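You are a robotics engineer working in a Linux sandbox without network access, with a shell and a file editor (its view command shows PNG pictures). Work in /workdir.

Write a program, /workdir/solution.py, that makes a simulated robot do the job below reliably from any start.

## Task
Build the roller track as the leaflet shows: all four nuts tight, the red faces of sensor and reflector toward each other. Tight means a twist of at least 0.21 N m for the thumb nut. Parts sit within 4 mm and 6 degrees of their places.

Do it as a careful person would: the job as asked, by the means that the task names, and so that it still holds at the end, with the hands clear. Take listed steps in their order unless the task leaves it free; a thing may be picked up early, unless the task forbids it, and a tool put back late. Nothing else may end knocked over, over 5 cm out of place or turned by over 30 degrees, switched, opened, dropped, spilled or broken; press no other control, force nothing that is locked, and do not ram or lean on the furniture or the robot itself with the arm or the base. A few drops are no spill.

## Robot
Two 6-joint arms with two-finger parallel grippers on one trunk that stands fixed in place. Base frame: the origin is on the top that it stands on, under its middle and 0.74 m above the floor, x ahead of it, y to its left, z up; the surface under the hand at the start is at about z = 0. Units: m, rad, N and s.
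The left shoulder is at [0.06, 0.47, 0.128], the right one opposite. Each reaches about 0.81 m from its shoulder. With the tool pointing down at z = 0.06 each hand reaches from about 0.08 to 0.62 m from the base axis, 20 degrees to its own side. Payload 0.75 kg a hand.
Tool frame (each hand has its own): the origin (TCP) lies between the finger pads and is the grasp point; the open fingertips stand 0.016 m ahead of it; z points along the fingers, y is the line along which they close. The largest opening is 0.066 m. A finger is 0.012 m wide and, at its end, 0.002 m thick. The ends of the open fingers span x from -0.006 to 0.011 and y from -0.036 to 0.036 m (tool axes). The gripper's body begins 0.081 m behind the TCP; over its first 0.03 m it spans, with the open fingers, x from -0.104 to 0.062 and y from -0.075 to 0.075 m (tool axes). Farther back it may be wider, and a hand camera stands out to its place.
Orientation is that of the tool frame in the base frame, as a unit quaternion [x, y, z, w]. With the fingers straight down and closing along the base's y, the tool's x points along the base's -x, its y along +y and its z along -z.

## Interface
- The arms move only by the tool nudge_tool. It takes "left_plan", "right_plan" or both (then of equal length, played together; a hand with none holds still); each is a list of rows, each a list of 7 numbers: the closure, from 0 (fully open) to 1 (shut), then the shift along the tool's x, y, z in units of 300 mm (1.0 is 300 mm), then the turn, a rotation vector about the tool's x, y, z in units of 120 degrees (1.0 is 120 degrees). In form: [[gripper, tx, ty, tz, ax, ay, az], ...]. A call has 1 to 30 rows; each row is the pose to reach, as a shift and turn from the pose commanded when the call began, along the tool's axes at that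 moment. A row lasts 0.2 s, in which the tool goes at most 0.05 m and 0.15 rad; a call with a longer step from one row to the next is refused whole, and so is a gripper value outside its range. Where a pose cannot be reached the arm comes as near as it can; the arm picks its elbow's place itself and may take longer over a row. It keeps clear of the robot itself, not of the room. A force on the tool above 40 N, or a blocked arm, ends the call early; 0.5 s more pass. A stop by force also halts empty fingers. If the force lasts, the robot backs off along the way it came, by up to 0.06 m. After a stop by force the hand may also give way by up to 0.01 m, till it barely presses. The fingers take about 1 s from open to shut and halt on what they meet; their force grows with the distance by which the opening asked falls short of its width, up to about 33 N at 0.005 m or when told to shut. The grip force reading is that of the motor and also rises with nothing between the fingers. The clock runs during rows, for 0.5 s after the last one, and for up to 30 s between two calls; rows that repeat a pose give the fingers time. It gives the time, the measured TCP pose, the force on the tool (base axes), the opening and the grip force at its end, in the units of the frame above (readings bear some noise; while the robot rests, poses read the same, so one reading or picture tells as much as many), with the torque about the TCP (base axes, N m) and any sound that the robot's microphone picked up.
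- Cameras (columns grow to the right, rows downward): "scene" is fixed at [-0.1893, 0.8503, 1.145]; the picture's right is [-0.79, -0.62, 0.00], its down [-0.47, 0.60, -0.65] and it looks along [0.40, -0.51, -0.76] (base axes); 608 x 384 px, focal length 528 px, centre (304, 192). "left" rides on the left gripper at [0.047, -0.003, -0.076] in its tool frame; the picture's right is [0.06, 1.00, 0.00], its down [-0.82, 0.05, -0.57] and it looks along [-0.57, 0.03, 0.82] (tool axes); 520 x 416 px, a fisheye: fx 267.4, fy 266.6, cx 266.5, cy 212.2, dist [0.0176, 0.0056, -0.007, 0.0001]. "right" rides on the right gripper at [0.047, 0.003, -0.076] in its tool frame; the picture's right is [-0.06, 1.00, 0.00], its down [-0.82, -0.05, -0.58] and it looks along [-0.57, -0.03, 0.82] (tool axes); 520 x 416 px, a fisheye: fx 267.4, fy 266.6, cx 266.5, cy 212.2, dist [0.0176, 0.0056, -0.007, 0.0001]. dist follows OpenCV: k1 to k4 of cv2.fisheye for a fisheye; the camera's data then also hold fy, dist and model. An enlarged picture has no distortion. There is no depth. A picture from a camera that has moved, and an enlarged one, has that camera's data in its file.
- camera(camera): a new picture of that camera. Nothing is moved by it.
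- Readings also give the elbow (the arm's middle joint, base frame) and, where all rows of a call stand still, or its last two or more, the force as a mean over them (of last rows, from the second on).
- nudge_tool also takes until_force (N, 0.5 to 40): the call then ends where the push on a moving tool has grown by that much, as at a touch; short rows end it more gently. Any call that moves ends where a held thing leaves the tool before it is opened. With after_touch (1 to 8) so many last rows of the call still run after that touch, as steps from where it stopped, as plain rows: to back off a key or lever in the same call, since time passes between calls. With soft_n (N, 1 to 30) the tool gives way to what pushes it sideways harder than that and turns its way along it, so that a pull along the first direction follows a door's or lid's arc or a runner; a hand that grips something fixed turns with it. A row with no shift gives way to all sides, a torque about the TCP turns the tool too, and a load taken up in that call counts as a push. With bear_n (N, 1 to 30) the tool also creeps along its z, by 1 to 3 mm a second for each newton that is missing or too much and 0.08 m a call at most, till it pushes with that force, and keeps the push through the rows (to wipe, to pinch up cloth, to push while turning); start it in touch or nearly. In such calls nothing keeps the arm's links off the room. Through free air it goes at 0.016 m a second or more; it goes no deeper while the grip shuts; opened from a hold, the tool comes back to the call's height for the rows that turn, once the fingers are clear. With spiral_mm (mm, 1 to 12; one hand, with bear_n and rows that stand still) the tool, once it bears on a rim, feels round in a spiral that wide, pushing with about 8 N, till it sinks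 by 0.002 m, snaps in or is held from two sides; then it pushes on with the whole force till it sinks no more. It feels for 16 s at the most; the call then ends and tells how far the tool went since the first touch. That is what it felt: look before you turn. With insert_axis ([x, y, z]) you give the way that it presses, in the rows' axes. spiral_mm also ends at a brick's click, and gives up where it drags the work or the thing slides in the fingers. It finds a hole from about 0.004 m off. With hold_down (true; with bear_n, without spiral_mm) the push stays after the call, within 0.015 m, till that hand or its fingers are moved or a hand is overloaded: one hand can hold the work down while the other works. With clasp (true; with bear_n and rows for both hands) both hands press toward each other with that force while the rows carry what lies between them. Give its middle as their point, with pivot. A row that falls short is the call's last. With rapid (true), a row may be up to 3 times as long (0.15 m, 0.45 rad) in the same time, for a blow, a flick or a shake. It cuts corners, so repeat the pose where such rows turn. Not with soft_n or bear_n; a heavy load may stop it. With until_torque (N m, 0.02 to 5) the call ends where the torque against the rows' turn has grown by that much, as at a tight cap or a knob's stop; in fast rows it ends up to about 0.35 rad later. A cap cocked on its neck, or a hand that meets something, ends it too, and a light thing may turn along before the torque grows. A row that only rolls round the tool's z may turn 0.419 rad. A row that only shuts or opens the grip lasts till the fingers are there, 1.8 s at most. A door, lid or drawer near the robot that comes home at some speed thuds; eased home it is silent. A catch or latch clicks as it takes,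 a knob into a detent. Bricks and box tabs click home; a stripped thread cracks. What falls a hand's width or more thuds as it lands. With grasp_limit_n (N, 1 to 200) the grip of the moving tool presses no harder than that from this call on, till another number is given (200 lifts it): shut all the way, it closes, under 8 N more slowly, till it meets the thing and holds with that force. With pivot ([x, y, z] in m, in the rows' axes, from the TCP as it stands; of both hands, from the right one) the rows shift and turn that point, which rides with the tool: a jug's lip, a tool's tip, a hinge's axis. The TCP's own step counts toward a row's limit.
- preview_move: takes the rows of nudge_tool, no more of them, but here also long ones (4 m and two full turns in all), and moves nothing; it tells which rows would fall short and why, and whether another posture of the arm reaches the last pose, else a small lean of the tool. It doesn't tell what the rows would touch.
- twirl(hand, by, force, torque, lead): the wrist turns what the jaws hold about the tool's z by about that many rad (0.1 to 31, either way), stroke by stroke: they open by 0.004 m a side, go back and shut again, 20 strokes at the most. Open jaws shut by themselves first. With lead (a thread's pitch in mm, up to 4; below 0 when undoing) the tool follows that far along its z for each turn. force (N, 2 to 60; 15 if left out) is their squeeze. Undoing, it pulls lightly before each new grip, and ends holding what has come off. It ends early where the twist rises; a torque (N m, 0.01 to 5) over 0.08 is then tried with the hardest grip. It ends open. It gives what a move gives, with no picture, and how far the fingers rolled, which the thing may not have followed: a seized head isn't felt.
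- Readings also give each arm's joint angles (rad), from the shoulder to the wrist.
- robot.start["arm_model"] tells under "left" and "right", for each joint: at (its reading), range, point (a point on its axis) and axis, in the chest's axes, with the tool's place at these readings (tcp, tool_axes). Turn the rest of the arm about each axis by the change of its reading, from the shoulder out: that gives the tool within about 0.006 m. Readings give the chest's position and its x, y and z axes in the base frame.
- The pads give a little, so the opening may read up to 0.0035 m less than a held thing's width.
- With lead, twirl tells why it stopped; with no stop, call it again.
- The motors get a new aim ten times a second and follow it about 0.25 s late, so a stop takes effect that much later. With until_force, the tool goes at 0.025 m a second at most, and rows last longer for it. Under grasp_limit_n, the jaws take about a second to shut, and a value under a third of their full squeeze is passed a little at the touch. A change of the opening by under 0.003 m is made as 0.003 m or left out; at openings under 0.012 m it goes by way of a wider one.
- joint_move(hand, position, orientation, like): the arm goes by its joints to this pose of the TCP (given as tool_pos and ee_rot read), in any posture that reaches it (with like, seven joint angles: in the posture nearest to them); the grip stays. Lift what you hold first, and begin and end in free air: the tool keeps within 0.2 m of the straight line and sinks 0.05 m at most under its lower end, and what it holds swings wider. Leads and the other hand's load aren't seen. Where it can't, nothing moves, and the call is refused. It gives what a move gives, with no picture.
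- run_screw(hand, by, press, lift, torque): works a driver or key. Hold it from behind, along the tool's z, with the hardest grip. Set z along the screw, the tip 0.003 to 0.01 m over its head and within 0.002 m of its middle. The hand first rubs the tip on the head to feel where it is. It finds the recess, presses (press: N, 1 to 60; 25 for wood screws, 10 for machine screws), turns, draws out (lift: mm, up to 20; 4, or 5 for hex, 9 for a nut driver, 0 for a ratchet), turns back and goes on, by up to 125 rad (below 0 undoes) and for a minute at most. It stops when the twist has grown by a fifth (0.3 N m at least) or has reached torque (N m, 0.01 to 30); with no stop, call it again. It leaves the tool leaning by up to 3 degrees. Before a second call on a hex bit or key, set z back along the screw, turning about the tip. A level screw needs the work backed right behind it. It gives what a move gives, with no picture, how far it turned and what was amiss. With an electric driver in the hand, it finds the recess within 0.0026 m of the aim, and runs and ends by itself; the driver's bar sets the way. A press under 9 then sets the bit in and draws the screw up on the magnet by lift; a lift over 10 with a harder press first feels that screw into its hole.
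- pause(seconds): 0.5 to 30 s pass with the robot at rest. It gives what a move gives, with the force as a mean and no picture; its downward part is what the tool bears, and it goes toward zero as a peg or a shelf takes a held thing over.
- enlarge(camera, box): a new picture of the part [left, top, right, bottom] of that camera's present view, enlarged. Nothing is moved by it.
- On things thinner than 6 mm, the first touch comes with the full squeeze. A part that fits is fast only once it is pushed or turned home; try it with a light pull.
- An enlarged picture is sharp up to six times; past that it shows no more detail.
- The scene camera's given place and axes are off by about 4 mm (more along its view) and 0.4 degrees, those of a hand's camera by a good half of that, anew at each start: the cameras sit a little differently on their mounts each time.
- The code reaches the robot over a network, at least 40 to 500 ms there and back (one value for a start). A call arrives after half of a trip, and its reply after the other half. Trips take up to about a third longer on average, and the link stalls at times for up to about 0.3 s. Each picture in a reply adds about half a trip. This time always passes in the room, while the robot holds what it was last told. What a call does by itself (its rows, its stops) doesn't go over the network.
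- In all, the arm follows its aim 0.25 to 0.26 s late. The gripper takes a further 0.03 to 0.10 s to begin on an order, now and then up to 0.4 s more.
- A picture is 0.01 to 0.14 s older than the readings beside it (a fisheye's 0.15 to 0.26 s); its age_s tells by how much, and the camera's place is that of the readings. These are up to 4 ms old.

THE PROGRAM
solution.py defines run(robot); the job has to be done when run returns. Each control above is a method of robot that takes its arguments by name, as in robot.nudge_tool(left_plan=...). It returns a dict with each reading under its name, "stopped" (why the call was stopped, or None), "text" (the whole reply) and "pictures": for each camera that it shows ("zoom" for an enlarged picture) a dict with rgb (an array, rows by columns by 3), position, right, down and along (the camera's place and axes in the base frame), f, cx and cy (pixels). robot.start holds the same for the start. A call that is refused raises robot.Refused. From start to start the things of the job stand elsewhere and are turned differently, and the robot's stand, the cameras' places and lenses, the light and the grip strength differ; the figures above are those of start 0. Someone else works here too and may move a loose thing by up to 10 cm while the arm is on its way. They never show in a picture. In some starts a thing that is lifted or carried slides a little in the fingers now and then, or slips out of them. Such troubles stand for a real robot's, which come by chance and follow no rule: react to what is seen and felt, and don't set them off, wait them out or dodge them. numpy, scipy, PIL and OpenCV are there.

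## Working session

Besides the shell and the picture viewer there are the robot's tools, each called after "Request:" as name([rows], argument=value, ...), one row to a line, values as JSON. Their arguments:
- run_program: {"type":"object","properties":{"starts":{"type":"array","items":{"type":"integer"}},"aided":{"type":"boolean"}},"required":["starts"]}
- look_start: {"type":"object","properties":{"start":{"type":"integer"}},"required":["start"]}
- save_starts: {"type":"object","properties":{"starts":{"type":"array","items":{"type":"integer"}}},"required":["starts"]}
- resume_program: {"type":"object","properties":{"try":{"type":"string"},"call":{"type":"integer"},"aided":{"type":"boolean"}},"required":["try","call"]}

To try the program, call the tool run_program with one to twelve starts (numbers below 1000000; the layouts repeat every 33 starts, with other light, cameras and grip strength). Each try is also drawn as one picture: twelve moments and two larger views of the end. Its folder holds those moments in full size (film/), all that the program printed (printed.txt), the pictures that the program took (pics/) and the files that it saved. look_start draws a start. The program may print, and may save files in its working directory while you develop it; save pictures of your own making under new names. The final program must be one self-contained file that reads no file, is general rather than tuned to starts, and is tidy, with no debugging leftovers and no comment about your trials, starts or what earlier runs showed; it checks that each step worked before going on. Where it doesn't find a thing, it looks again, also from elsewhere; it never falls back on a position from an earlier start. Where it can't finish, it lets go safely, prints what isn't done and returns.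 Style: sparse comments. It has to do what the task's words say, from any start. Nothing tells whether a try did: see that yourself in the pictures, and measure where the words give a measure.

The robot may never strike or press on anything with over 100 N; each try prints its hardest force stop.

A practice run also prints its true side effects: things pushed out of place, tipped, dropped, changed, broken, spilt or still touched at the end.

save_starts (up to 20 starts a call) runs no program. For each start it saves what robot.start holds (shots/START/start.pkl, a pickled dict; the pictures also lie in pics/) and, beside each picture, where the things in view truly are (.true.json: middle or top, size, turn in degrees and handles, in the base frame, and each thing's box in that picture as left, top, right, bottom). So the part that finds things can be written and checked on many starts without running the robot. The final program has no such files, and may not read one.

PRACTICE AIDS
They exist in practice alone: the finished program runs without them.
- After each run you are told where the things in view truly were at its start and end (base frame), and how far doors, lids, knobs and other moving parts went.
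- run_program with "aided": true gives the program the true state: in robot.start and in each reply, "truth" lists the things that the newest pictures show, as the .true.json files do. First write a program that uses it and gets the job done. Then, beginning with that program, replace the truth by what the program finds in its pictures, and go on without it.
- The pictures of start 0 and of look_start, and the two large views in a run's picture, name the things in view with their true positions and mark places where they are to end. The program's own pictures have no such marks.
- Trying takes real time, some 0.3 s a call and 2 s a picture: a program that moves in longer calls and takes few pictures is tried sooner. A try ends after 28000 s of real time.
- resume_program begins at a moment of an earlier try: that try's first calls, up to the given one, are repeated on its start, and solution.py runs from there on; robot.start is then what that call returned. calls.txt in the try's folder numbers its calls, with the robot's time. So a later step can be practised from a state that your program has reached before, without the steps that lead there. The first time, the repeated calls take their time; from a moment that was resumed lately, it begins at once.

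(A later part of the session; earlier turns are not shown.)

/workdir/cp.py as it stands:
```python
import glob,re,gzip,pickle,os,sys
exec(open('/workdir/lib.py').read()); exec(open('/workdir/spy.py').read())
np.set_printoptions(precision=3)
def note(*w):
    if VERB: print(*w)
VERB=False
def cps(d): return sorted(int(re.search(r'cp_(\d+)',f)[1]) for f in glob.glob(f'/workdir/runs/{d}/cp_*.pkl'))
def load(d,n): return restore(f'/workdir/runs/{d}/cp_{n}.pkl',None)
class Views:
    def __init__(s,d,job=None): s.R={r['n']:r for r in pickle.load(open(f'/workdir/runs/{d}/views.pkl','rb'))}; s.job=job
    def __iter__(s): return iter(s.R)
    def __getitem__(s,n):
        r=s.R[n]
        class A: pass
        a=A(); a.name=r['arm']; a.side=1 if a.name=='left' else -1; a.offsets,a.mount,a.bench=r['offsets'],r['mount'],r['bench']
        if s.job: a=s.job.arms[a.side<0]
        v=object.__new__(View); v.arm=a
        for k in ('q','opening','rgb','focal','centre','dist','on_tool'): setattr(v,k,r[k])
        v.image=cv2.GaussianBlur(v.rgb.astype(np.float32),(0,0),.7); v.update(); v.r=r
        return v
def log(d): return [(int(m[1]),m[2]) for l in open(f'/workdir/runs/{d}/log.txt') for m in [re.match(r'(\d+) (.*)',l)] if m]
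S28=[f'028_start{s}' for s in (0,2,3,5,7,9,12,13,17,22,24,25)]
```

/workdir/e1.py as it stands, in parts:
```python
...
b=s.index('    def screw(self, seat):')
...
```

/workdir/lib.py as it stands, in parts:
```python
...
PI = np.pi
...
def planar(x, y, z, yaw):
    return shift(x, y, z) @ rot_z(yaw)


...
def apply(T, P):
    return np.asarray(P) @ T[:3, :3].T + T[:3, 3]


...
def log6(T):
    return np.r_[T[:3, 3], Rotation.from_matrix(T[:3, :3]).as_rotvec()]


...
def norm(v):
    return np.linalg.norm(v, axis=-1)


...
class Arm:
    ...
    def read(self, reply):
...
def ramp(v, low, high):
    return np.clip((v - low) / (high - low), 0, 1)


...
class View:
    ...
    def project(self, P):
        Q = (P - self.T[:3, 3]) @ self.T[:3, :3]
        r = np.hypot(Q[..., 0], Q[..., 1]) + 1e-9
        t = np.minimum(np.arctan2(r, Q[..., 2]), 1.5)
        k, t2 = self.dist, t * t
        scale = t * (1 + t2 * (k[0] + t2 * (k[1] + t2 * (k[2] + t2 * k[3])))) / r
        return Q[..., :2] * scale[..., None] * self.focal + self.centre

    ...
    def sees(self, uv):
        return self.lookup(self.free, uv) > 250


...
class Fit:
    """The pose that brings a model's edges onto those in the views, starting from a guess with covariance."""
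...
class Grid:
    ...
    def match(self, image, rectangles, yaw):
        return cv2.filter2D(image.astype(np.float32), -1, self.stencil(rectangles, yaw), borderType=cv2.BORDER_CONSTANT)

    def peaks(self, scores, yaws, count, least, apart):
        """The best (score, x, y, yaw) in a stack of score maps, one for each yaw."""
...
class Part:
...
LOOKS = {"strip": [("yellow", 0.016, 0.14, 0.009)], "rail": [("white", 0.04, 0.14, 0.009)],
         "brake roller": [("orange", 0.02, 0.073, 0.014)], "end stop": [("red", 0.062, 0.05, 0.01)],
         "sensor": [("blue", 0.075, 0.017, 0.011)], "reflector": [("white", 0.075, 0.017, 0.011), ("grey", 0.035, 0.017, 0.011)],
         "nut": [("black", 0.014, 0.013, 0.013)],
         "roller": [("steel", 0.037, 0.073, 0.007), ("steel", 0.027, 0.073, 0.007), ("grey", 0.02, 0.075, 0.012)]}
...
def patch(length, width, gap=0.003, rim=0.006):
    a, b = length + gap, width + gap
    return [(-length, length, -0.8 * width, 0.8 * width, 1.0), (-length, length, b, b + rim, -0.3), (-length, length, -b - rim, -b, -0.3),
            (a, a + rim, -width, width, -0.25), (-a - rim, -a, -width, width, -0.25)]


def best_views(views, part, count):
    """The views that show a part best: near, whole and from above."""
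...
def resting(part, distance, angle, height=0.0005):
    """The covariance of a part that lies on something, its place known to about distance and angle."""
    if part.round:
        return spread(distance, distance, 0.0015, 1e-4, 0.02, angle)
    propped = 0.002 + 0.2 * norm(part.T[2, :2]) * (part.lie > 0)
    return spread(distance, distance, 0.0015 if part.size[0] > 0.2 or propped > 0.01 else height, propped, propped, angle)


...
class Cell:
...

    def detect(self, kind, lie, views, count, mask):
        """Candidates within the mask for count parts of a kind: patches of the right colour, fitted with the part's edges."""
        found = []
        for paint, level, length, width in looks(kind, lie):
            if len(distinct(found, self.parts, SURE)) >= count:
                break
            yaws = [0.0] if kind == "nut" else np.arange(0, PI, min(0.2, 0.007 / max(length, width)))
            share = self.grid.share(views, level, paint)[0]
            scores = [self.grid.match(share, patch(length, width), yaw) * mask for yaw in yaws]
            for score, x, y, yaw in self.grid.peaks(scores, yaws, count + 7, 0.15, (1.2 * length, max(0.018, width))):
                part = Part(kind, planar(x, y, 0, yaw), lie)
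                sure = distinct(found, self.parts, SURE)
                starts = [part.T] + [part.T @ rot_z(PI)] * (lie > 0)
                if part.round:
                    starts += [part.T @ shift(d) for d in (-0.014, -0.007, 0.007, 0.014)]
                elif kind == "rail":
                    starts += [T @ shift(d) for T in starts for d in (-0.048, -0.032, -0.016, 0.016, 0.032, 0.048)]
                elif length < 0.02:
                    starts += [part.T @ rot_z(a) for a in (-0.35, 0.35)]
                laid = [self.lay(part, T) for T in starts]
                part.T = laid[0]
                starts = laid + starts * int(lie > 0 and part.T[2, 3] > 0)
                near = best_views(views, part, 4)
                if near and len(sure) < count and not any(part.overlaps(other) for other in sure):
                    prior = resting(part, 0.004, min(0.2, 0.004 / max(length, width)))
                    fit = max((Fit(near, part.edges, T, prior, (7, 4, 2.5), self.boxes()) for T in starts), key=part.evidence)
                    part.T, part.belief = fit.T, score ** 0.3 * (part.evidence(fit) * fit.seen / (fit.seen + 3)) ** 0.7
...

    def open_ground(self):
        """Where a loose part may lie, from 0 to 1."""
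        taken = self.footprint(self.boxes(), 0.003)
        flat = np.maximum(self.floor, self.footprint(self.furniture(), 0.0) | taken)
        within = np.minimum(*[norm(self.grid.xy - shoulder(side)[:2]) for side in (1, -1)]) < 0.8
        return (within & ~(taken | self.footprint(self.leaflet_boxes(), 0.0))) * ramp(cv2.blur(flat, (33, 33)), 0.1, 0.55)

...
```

```bash
cd /workdir; grep -E "candidates roller|found roller|FAILED" runs/039_start46/log.txt | cut -c1-170 | head -30; grep -E "FAILED|! nudge" runs/039_start3[56]/log.txt runs/039_start45/log.txt | grep -v "torque grew\|sank" | cut -c1-190; cat > t100.py <<'E'
exec(open('cp.py').read())
import off
d='039_start46'; job=load(d,cps(d)[-1]); V=Views(d,job)
p=Part('roller',planar(.278,-.531,0,np.radians(95)))
S=[]
for n in V:
    v=V[n]; uv=v.project(apply(p.T,p.points)); ray=v.T[:3,3]-p.middle
    S.append((v.sees(uv).mean()**2*ramp(ray[2]/norm(ray),.2,.8)/(norm(ray)+.1),n))
S.sort(reverse=True); print(S[:12])
print(job.cell.open_ground()[int(.278/.003),int((-.531-job.cell.grid.low[1])/.003)], job.cell.side, log6(job.cell.cradle))
im=np.dstack([job.cell.floor,job.cell.open_ground(),job.cell.room>0])*255
cv2.imwrite('v/b.png',cv2.resize(im.astype('u1'),None,fx=2,fy=2)[::-1,::-1])
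E
timeout 300 python t100.py
```

```text
64   candidates roller 0:0.75(0.324,-0.437) 0:0.71(0.270,-0.532) 0:0.70(0.306,-0.075) 0:0.61(0.352,-0.242) 0:0.58(0.269,-0.526) 0:0.53(0.269,-0.525)
64 found roller 0 [ 0.324 -0.437  0.024] 0.75
64 found roller 0 [ 0.306 -0.075  0.025] 0.7
64 found roller 0 [ 0.352 -0.242  0.024] 0.61
69   candidates roller 0:0.17(0.594,0.839) 0:0.13(0.642,0.837) 0:0.13(0.641,0.835) 0:0.08(0.727,0.819) 0:0.06(0.707,0.834)
73   candidates roller 0:0.22(0.438,0.780) 0:0.12(0.442,0.797) 0:0.10(0.442,0.786)
78   candidates roller 0:0.28(0.516,-0.198) 0:0.19(0.518,-0.126) 0:0.17(0.580,-0.216) 0:0.16(0.515,-0.126) 0:0.14(0.513,-0.125) 0:0.14(0.557,-0.211)
99   candidates roller 0:0.63(0.269,-0.532) 0:0.52(0.269,-0.528) 0:0.39(0.268,-0.525) 0:0.27(0.517,-0.130) 0:0.26(0.444,0.799) 0:0.25(0.591,0.839)
320   candidates roller 0:0.42(0.313,0.073) 0:0.41(0.709,-0.325) 0:0.40(0.724,-0.343) 0:0.37(0.309,0.125) 0:0.36(0.307,0.119) 0:0.34(0.710,-0.347)
325   candidates roller 0:0.10(0.637,-0.360) 0:0.09(0.651,-0.351) 0:0.08(0.624,-0.355) 0:0.05(0.784,-0.222) 0:0.04(0.724,-0.365) 0:0.02(0.756,-0.255)
330   candidates roller 0:0.29(0.446,0.775) 0:0.19(0.453,0.776) 0:0.16(0.454,0.775) 0:0.13(0.480,0.828) 0:0.11(0.454,0.660) 0:0.10(0.447,0.661)
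334   candidates roller 0:0.20(0.600,0.837) 0:0.12(0.624,0.837) 0:0.09(0.520,0.841) 0:0.06(0.734,0.788) 0:0.03(0.682,0.835) 0:0.02(0.531,0.825)
350   candidates roller 0:0.76(0.268,-0.532) 0:0.76(0.268,-0.532) 0:0.44(0.268,-0.528) 0:0.31(0.445,0.768) 0:0.30(0.298,0.071) 0:0.29(0.616,0.831)
356   candidates roller 0:0.24(0.260,0.734) 0:0.18(0.245,0.768) 0:0.15(0.225,0.701) 0:0.13(0.255,0.686) 0:0.12(0.246,0.736) 0:0.12(0.251,0.680)
356 FAILED a roller was not in sight
372   candidates roller 0:0.58(0.366,0.122) 0:0.37(0.270,-0.044) 0:0.36(0.456,-0.583) 0:0.31(0.250,0.793) 0:0.31(0.245,0.796) 0:0.30(0.245,0.795)
377   candidates roller 0:0.50(0.341,-0.592) 0:0.11(0.351,-0.611) 0:0.09(0.357,-0.534) 0:0.09(0.590,-0.593) 0:0.09(0.358,-0.534) 0:0.07(0.374,-0.579)
377 found roller 0 [ 0.341 -0.592  0.014] 0.5
377 FAILED a roller was not in sight
377 FAILED the roller can't be got at
382   candidates roller 0:0.76(0.268,-0.531) 0:0.75(0.268,-0.532) 0:0.40(0.456,0.020) 0:0.34(0.445,0.020) 0:0.30(0.394,-0.269) 0:0.30(0.514,-0.143)
386   candidates roller 0:0.27(0.420,-0.328) 0:0.23(0.273,-0.254) 0:0.22(0.365,-0.248) 0:0.22(0.364,-0.248) 0:0.21(0.365,-0.247) 0:0.15(0.357,-0.268)
390   candidates roller 0:0.28(0.491,-0.053) 0:0.27(0.467,-0.022) 0:0.25(0.517,-0.127) 0:0.24(0.491,-0.035) 0:0.20(0.511,-0.127) 0:0.16(0.499,-0.238)
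394   candidates roller 0:0.68(0.268,-0.532) 0:0.54(0.268,-0.532) 0:0.38(0.268,-0.527) 0:0.35(0.476,-0.009) 0:0.32(0.481,-0.060) 0:0.30(0.487,0.011)
410   candidates roller 0:0.68(0.268,-0.532) 0:0.54(0.268,-0.532) 0:0.43(0.274,-0.032) 0:0.38(0.268,-0.527) 0:0.30(0.249,0.783) 0:0.28(0.324,0.551)
415   candidates roller 0:0.27(0.256,0.679) 0:0.15(0.248,0.762) 0:0.15(0.245,0.677) 0:0.10(0.263,0.740) 0:0.09(0.252,0.797) 0:0.05(0.268,0.715)
419   candidates roller 0:0.16(0.298,0.584) 0:0.16(0.311,0.560) 0:0.16(0.242,0.578) 0:0.12(0.237,0.576) 0:0.10(0.399,0.551) 0:0.08(0.316,0.550)
434   candidates roller 0:0.68(0.268,-0.532) 0:0.54(0.268,-0.532) 0:0.38(0.268,-0.527) 0:0.30(0.247,-0.376) 0:0.24(0.329,0.548) 0:0.21(0.443,0.791)
438   candidates roller 0:0.24(0.264,-0.498) 0:0.23(0.256,-0.292) 0:0.22(0.297,-0.278) 0:0.16(0.244,-0.366) 0:0.11(0.286,-0.319) 0:0.07(0.293,-0.432)
454   candidates roller 0:0.33(0.355,-0.244) 0:0.27(0.507,-0.131) 0:0.23(0.447,0.615) 0:0.23(0.511,0.054) 0:0.22(0.587,0.835) 0:0.21(0.417,-0.590)
runs/039_start35/log.txt:612 FAILED a pose is out of the right arm's reach
runs/039_start36/log.txt:118 ! nudge_tool stopped in row 4 (right hand): the force on the tool passed its limit at 40 N (the readings are from after the stop); the commanded pose is now the 
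runs/039_start36/log.txt:118 FAILED the right arm was stopped: stopped in row 4 (right hand): the force on the tool passed its limit at 40 N (the readings are from after the stop); the comma
runs/039_start36/log.txt:126 ! nudge_tool stopped in row 4 (right hand): the force on the tool passed its limit at 40 N (the readings are from after the stop); the commanded pose is now the 
runs/039_start36/log.txt:128 ! nudge_tool stopped in row 4 (right hand): the force on the tool passed its limit at 40 N (the readings are from after the stop); the commanded pose is now the 
runs/039_start36/log.txt:129 ! nudge_tool stopped in row 4 (right hand): the force on the tool passed its limit at 40 N (the readings are from after the stop); the commanded pose is now the 
runs/039_start36/log.txt:133 ! nudge_tool stopped in row 4 (right hand): the force on the tool passed its limit at 40 N (the readings are from after the stop); the commanded pose is now the 
runs/039_start36/log.txt:135 ! nudge_tool stopped in row 7 (right hand): the force on the tool passed its limit at 40 N (the readings are from after the stop); the commanded pose is now the 
runs/039_start36/log.txt:135 FAILED the right arm was stopped: stopped in row 7 (right hand): the force on the tool passed its limit at 40 N (the readings are from after the stop); the comma
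runs/039_start36/log.txt:1338 FAILED the reflector faces the wrong way
runs/039_start45/log.txt:647 FAILED the nut is not where it should be
[(np.float64(3.110068581174634), 222), (np.float64(3.1093853921213905), 230), (np.float64(3.1003316891391406), 64), (np.float64(2.980204858475737), 382), (np.float64(2.9641323710021625), 224), (np.float64(2.8176974924333695), 62), (np.float64(2.70581185659682), 394), (np.float64(2.6261157567896336), 645), (np.float64(2.5767613272886765), 438), (np.float64(2.498342216778513), 503), (np.float64(2.470151134764053), 344), (np.float64(2.4640844484329967), 375)]
1.0 -0.5931122376372434 [ 0.339 -0.344  0.    -0.    -0.    -1.71 ]
```

View /workdir/v/b.png

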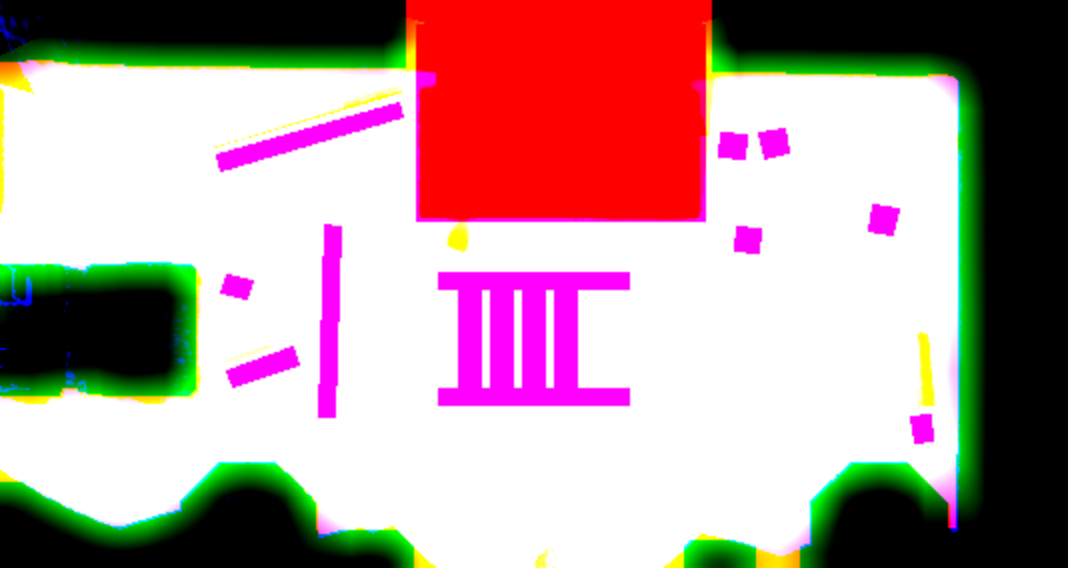

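```bash
cd /workdir && grep -E "reflector" runs/039_start46/log.txt | cut -c1-190 | head; for f in runs/03[49]_start*/log.txt; do echo -n "${f:5:12} "; grep -m1 "candidates reflector" $f | cut -c24-130 | tr '\n' ' '; grep -m1 "found reflector" $f | cut -d' ' -f5- ; done; grep -c "" runs/039_start46/log.txt; python - <<'E'
import pickle
V=pickle.load(open('/workdir/runs/039_start46/views.pkl','rb')); print([v['n'] for v in V if v['n']<100])
E
```

```text
55   candidates reflector 0:0.42(0.255,0.558) 0:0.38(0.209,-0.532) 0:0.38(0.258,0.727) 0:0.34(0.654,-0.586) 0:0.34(0.525,0.826) 0:0.33(0.546,0.837)
59   candidates reflector 0:0.32(0.294,0.550) 0:0.29(0.256,0.558) 0:0.28(0.252,0.593) 0:0.15(0.274,0.542)
64   candidates reflector 0:0.56(0.207,-0.538) 0:0.29(0.234,-0.534) 0:0.23(0.211,-0.534) 0:0.19(0.185,-0.532)
64 face reflector 0 -0.33
64 found reflector 0 [ 0.207 -0.538  0.038] 0.56
034_start18/ or 0:0.73(0.537,0.250) [0.537 0.25  0.038] 0.73
034_start19/ or 0:0.70(0.643,0.195) [0.643 0.195 0.038] 0.7
034_start20/ or 0:0.80(0.389,0.509) [0.389 0.509 0.037] 0.8
034_start22/ or 0:0.83(0.157,0.560) [0.157 0.56  0.037] 0.83
034_start25/ or 0:0.74(0.539,0.346) [0.539 0.346 0.038] 0.74
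034_start28/ or 0:0.70(0.548,0.542) [0.548 0.542 0.038] 0.7
034_start29/ or 0:0.78(0.396,0.302) [0.396 0.302 0.037] 0.78
034_start30/ or 0:0.74(0.439,0.165) [0.439 0.165 0.037] 0.74
034_start31/ or 0:0.61(0.489,0.519) [0.489 0.519 0.037] 0.61
034_start43/ or 0:0.70(0.624,0.222) [0.624 0.222 0.038] 0.7
034_start6/l or 0:0.79(0.400,0.378) [0.4   0.378 0.037] 0.79
034_start7/l or 0:0.59(0.637,0.083) [0.637 0.083 0.038] 0.59
039_start33/ or 0:0.54(0.497,0.152) 0:0.51(0.250,0.841) 0:0.44(0.666,-0.573) 0:0.40(0.258,0.732) 0:0.39(0.549,0.849) 0:0 [0.496 0.153 0.038] 0.61
039_start34/ or 0:0.58(0.558,0.191) [0.558 0.191 0.038] 0.58
039_start35/ or 0:0.60(0.625,0.403) [0.625 0.403 0.038] 0.6
039_start36/ or 0:0.79(0.372,0.339) [0.372 0.339 0.038] 0.79
039_start37/ or 0:0.70(0.489,0.228) [0.489 0.228 0.037] 0.7
039_start38/ or 0:0.58(0.657,0.198) [0.657 0.198 0.037] 0.58
039_start41/ or 0:0.60(0.505,0.546) [0.505 0.546 0.037] 0.6
039_start42/ or 0:0.76(0.702,0.059) [0.702 0.059 0.038] 0.76
039_start44/ or 0:0.65(0.512,0.123) [0.512 0.123 0.038] 0.65
039_start45/ or 0:0.86(0.225,0.373) [0.225 0.373 0.037] 0.86
039_start46/ or 0:0.42(0.255,0.558) 0:0.38(0.209,-0.532) 0:0.38(0.258,0.727) 0:0.34(0.654,-0.586) 0:0.34(0.525,0.826) 0: [ 0.207 -0.538  0.038] 0.56
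039_start47/ or 0:0.63(0.585,0.275) [0.585 0.275 0.038] 0.63
240
[2, 4, 7, 9, 11, 13, 15, 17, 19, 21, 23, 25, 27, 29, 32, 34, 36, 38, 40, 42, 44, 46, 48, 50, 52, 54, 57, 59, 62, 64, 67, 69, 71, 73, 76, 78, 81, 83, 85, 88, 91, 93, 96, 99]
```

```bash
cd /workdir && cat > t101.py <<'E'
exec(open('cp.py').read())
import off
d='039_start46'; job=load(d,cps(d)[0]); V=Views(d,job); c=job.cell
p=Part('reflector',planar(.486,.162,0,np.radians(-111)))
views=[V[n] for n in V if n<56]
near=best_views(views,p,6); print([v.r['n'] for v in near])
ims=[]
for v in near:
    u=v.project(p.middle).astype(int); im=np.pad(v.rgb,((60,60),(60,60),(0,0)))[u[1]:u[1]+120,u[0]:u[0]+120]
    ims.append(cv2.resize(im[...,::-1],None,fx=2.5,fy=2.5,interpolation=cv2.INTER_CUBIC))
i,j=int(.486/.003),int((.162-c.grid.low[1])/.003)
for paint,level,l,w in LOOKS['reflector']:
    share=c.grid.share(views,level,paint)[0]
    yaws=np.arange(0,PI,.2); sc=np.array([c.grid.match(share,patch(l,w),y) for y in yaws])
    print(paint,sc.max(0)[i-4:i+5,j-4:j+5].max(), c.open_ground()[i,j], [np.round(x[:3],2) for x in c.grid.peaks(sc*c.open_ground(),yaws,12,.15,(.02,.018))])
    ims.append(cv2.resize(np.dstack([share[i-30:i+30,j-30:j+30][::-1,::-1]*255]*3).astype('u1'),(300,300),interpolation=0))
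for a in (0,):
    f=Fit(near[:4],p.edges,p.T,resting(p,.004,.2),(7,4,2.5),[]); print(f.seen,f.score,log6(f.T))
cv2.imwrite('v/a.png',np.vstack([np.hstack(ims[:4]),np.hstack(ims[4:8])]))
E
timeout 300 python t101.py
```

```text
[23, 21, 7, 2, 13, 25]
white 0.43102452 1.0 [array([0.65, 0.51, 0.79]), array([ 0.48,  0.22, -0.51]), array([0.47, 0.51, 0.83]), array([0.47, 0.04, 0.06]), array([0.43, 0.55, 0.83]), array([0.43, 0.48, 0.16]), array([ 0.42,  0.25, -0.5 ]), array([ 0.42,  0.2 , -0.51]), array([ 0.42,  0.3 , -0.5 ]), array([ 0.35,  0.28, -0.5 ]), array([ 0.35,  0.5 , -0.19]), array([0.31, 0.62, 0.78])]
grey 0.35767466 1.0 [array([0.66, 0.26, 0.73]), array([0.65, 0.52, 0.83]), array([ 0.58,  0.01, -0.03]), array([0.55, 0.26, 0.56]), array([0.52, 0.01, 0.04]), array([ 0.51,  0.65, -0.58]), array([ 0.51,  0.02, -0.01]), array([ 0.5 ,  0.06, -0.36]), array([0.48, 0.68, 0.83]), array([0.48, 0.44, 0.56]), array([ 0.47,  0.33, -0.52]), array([0.47, 0.68, 0.8 ])]
328 0.6562390733151711 [ 0.485  0.158  0.     0.     0.    -1.92 ]
```

View /workdir/v/a.png

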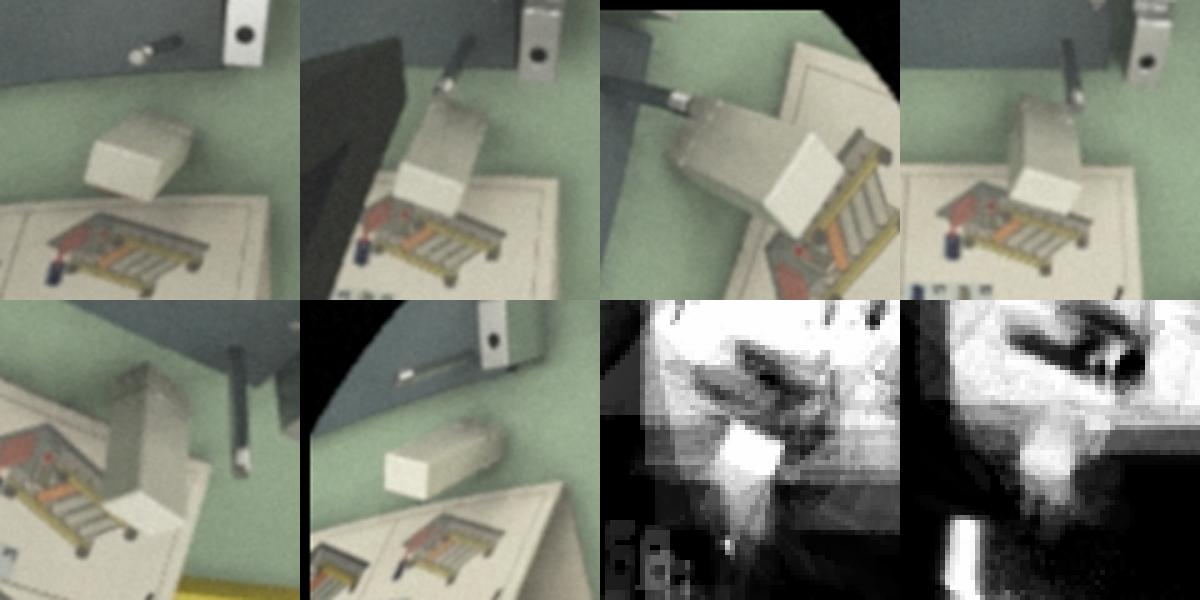

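```bash
cd /workdir && cat > t102.py <<'E'
exec(open('cp.py').read())
import time
src=open('lib.py').read()
def variant(*subs):
    s=src[src.index('    def detect('):src.index('    def open_ground(')]
    for a,b in subs: assert a in s,a; s=s.replace(a,b)
    import textwrap; g={}; exec(textwrap.dedent(s),globals(),g); return g['detect']
A=variant()
B=variant(('self.grid.share(views, level, paint)[0]','self.grid.share(views, level, paint)[0]**2'))
C=variant(('self.grid.share(views, level, paint)[0]','self.grid.share(views, level, paint)[0]**2'),('for a in (-0.35, 0.35)]','for a in np.arange(1,8)*PI/8]'))
D=variant(('for a in (-0.35, 0.35)]','for a in np.arange(1,8)*PI/8]'))
kind=sys.argv[1]
for d in sys.argv[2:]:
    job=load(d,cps(d)[0]); V=Views(d,job); c=job.cell
    n0=[n for n,l in log(d) if 'candidates' in l][0]
    views=[V[n] for n in V if n<=n0]
    true=[p for p in c.parts if p.kind==kind]; c.parts=[p for p in c.parts if p.kind!=kind]
    if d=='039_start46' and kind=='reflector': true=[Part(kind,planar(.485,.158,0,-1.92))]; c.parts.append(Part('roller',planar(.269,-.532,0,1.66)))
    out=[]
    for f in (A,B,C,D):
        t=time.time(); found=f(c,kind,0,views,9,c.open_ground()) if 0 else f(c,kind,0,views,len(true),c.open_ground())
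        ok=[max([p.belief for p in found if norm(p.middle-q.middle)<.008]+[0]) for q in true]
        bad=max([p.belief for p in found if all(norm(p.middle-q.middle)>.02 for q in true)]+[0])
        out.append('%.2f/%.2f %.0fs'%(min(ok),bad,time.time()-t))
    print(d,' | '.join(out),flush=True)
E
(timeout 560 python t102.py reflector 039_start{46,33,34,35,38,41,44,47} 034_start{7,31,30} > o1.txt &  timeout 560 python t102.py reflector 032_start{13,0,17,24,9} 033_start{10,11,14,15,16,21,23,26,27} > o2.txt; wait); cat o1.txt o2.txt
```

```text
039_start46 0.58/0.33 2s | 0.65/0.00 2s | 0.65/0.00 2s | 0.58/0.41 2s
039_start33 0.58/0.22 2s | 0.63/0.00 1s | 0.62/0.00 2s | 0.57/0.28 2s
039_start34 0.58/0.00 1s | 0.59/0.00 1s | 0.58/0.00 2s | 0.58/0.00 3s
039_start35 0.60/0.00 2s | 0.60/0.00 2s | 0.60/0.00 2s | 0.60/0.00 2s
039_start38 0.58/0.00 2s | 0.59/0.00 2s | 0.58/0.00 2s | 0.58/0.00 2s
039_start41 0.60/0.00 1s | 0.61/0.00 1s | 0.61/0.00 2s | 0.60/0.00 2s
039_start44 0.63/0.00 1s | 0.64/0.00 1s | 0.64/0.00 2s | 0.63/0.00 2s
039_start47 0.62/0.00 2s | 0.64/0.00 1s | 0.64/0.00 2s | 0.62/0.00 2s
034_start7 0.59/0.00 1s | 0.62/0.00 1s | 0.62/0.00 2s | 0.59/0.00 2s
034_start31 0.61/0.00 2s | 0.61/0.00 2s | 0.61/0.00 2s | 0.61/0.00 2s
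034_start30 0.74/0.00 2s | 0.77/0.00 2s | 0.77/0.00 2s | 0.74/0.00 2s
032_start13 0.53/0.43 5s | 0.59/0.00 2s | 0.59/0.00 2s | 0.53/0.42 6s
032_start0 0.64/0.19 2s | 0.68/0.00 1s | 0.68/0.00 2s | 0.64/0.21 2s
032_start17 0.71/0.00 2s | 0.73/0.00 2s | 0.73/0.00 2s | 0.71/0.00 2s
032_start24 0.71/0.00 1s | 0.71/0.00 1s | 0.71/0.00 2s | 0.71/0.00 2s
032_start9 0.71/0.00 2s | 0.76/0.00 1s | 0.76/0.00 2s | 0.71/0.00 2s
033_start10 0.73/0.00 1s | 0.75/0.00 1s | 0.75/0.00 2s | 0.73/0.00 2s
033_start11 0.63/0.00 1s | 0.65/0.00 2s | 0.65/0.00 2s | 0.63/0.00 2s
033_start14 0.65/0.00 2s | 0.67/0.00 1s | 0.67/0.00 2s | 0.65/0.00 2s
033_start15 0.71/0.00 2s | 0.73/0.00 2s | 0.73/0.00 2s | 0.71/0.00 2s
033_start16 0.78/0.00 2s | 0.79/0.00 2s | 0.79/0.00 2s | 0.78/0.00 2s
033_start21 0.81/0.00 2s | 0.82/0.00 2s | 0.82/0.00 2s | 0.81/0.00 2s
033_start23 0.73/0.00 2s | 0.74/0.00 2s | 0.74/0.00 2s | 0.73/0.00 2s
033_start26 0.70/0.00 2s | 0.70/0.00 2s | 0.70/0.00 2s | 0.70/0.00 2s
033_start27 0.77/0.00 1s | 0.77/0.00 2s | 0.77/0.00 2s | 0.77/0.00 2s
```

```bash
cd /workdir && sed -i 's/for f in (A,B,C,D)/for f in (A,B)/' t102.py; R="039_start46 039_start33 039_start36 039_start41 034_start7 034_start31 032_start13 033_start21"; (for k in roller sensor nut; do echo $k; timeout 190 python t102.py $k $R; done > o1.txt & for k in rail strip "end stop" "brake roller"; do echo $k; timeout 140 python t102.py "$k" $R; done > o2.txt; wait); cat o1.txt o2.txt | awk '{printf "%s%s", $0, (NF<3?"\n":" ;; ")}' | sed 's/0[0-9][0-9]_start//g'
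```

```text
roller
46 0.60/0.53 3s | 0.59/0.34 3s ;; 33 0.57/0.33 8s | 0.55/0.35 10s ;; 36 0.51/0.40 9s | 0.50/0.34 9s ;; 41 0.56/0.37 9s | 0.56/0.38 8s ;; 7 0.55/0.41 9s | 0.53/0.44 10s ;; 31 0.53/0.48 10s | 0.52/0.27 10s ;; 13 0.62/0.00 2s | 0.60/0.00 2s ;; 21 0.63/0.00 2s | 0.60/0.28 5s ;; sensor
46 0.74/0.00 2s | 0.77/0.00 1s ;; 33 0.78/0.00 1s | 0.80/0.00 1s ;; 36 0.64/0.00 1s | 0.66/0.00 1s ;; 41 0.69/0.00 1s | 0.72/0.00 1s ;; 7 0.71/0.00 1s | 0.75/0.00 1s ;; 31 0.64/0.00 2s | 0.65/0.00 2s ;; 13 0.76/0.00 2s | 0.80/0.00 2s ;; 21 0.81/0.00 1s | 0.85/0.00 1s ;; nut
46 0.81/0.00 1s | 0.81/0.00 2s ;; 33 0.90/0.00 2s | 0.91/0.00 2s ;; 36 0.87/0.00 2s | 0.89/0.00 2s ;; 41 0.91/0.00 2s | 0.91/0.00 2s ;; 7 0.90/0.00 2s | 0.91/0.00 2s ;; 31 0.77/0.00 2s | 0.77/0.00 2s ;; 13 0.87/0.00 1s | 0.87/0.00 2s ;; 21 0.92/0.00 2s | 0.94/0.00 1s ;; rail
46 0.74/0.00 4s | 0.73/0.00 3s ;; 33 0.76/0.00 3s | 0.74/0.00 3s ;; 36 0.74/0.00 4s | 0.72/0.00 4s ;; 41 0.71/0.00 4s | 0.68/0.00 3s ;; 7 0.69/0.00 3s | 0.66/0.00 3s ;; 31 0.63/0.00 3s | 0.59/0.00 3s ;; 13 0.76/0.00 3s | 0.75/0.00 3s ;; 21 0.51/0.29 9s | 0.45/0.21 7s ;; strip
46 0.82/0.00 2s | 0.85/0.00 2s ;; 33 0.83/0.00 2s | 0.84/0.00 2s ;; 36 0.83/0.00 2s | 0.84/0.00 2s ;; 41 0.85/0.00 2s | 0.87/0.00 2s ;; 7 0.86/0.00 2s | 0.87/0.00 2s ;; 31 0.81/0.00 2s | 0.83/0.00 2s ;; 13 0.80/0.00 2s | 0.83/0.00 2s ;; 21 0.84/0.00 2s | 0.86/0.00 2s ;; end stop
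46 0.87/0.00 2s | 0.90/0.00 1s ;; 33 0.90/0.00 1s | 0.93/0.00 1s ;; 36 0.85/0.00 1s | 0.86/0.00 1s ;; 41 0.91/0.00 2s | 0.94/0.00 1s ;; 7 0.85/0.00 1s | 0.86/0.00 1s ;; 31 0.86/0.00 1s | 0.88/0.00 1s ;; 13 0.82/0.00 1s | 0.83/0.00 1s ;; 21 0.87/0.00 1s | 0.90/0.00 1s ;; brake roller
46 0.90/0.00 2s | 0.92/0.00 2s ;; 33 0.81/0.00 2s | 0.83/0.00 2s ;; 36 0.73/0.00 2s | 0.74/0.00 2s ;; 41 0.83/0.00 2s | 0.85/0.00 2s ;; 7 0.76/0.00 2s | 0.79/0.00 2s ;; 31 0.82/0.00 2s | 0.84/0.00 2s ;; 13 0.83/0.00 2s | 0.85/0.00 2s ;; 21 0.83/0.00 2s | 0.86/0.00 2s ;; 
```

```bash
cd /workdir; ls; wc -l src/*.py
```

```text
build.sh
calls.py
cfg.py
cp.py
dev.py
devmain.py
e1.py
e2.py
e3.py
e4.py
e5.py
ed.py
exp1.py
exp10.py
exp2.py
exp3.py
exp4.py
exp5.py
exp6.py
exp7.py
exp8.py
exp9.py
jq.py
kin.py
lay.py
lg.py
lib.py
mk.sh
mont.py
o1.txt
o2.txt
o96.txt
off.py
p1.py
p2.py
pics
runs
shots
show.py
sol_032.py
sol_033.py
sol_034.py
sol_039.py
solution.py
spy.py
src
src_028
st.py
st2.py
start0
t1.py
t10.py
t100.py
t101.py
t102.py
t11.py
t12.py
t13.py
t14.py
t15.py
t16.py
t17.py
t18.py
t19.py
t2.py
t20.py
t21.py
t22.py
t23.py
t24.py
t25.py
t26.py
t27.py
t28.py
t29.py
t3.py
t4.py
t40.py
t41.py
t42.py
t43.py
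t5.py
t50.py
t51.py
t52.py
t53.py
t6.py
t60.py
t61.py
t62.py
t63.py
t64.py
t65.py
t66.py
t67.py
t68.py
t7.py
t70.py
t71.py
t72.py
t73.py
t74.py
t8.py
t80.py
t81.py
t82.py
t83.py
t84.py
t85.py
t86.py
t87.py
t88.py
t89.py
t9.py
t90.py
t91.py
t92.py
t93.py
t94.py
t95.py
t96.py
t97.py
t98.py
t99.py
v
vw.py
vw2.py
   297 src/a_base.py
   321 src/b_vision.py
   110 src/c_calib.py
   163 src/d_parts.py
   290 src/e_find.py
   402 src/f_plan.py
   660 src/g_job.py
    12 src/h_main.py
  2255 total
```

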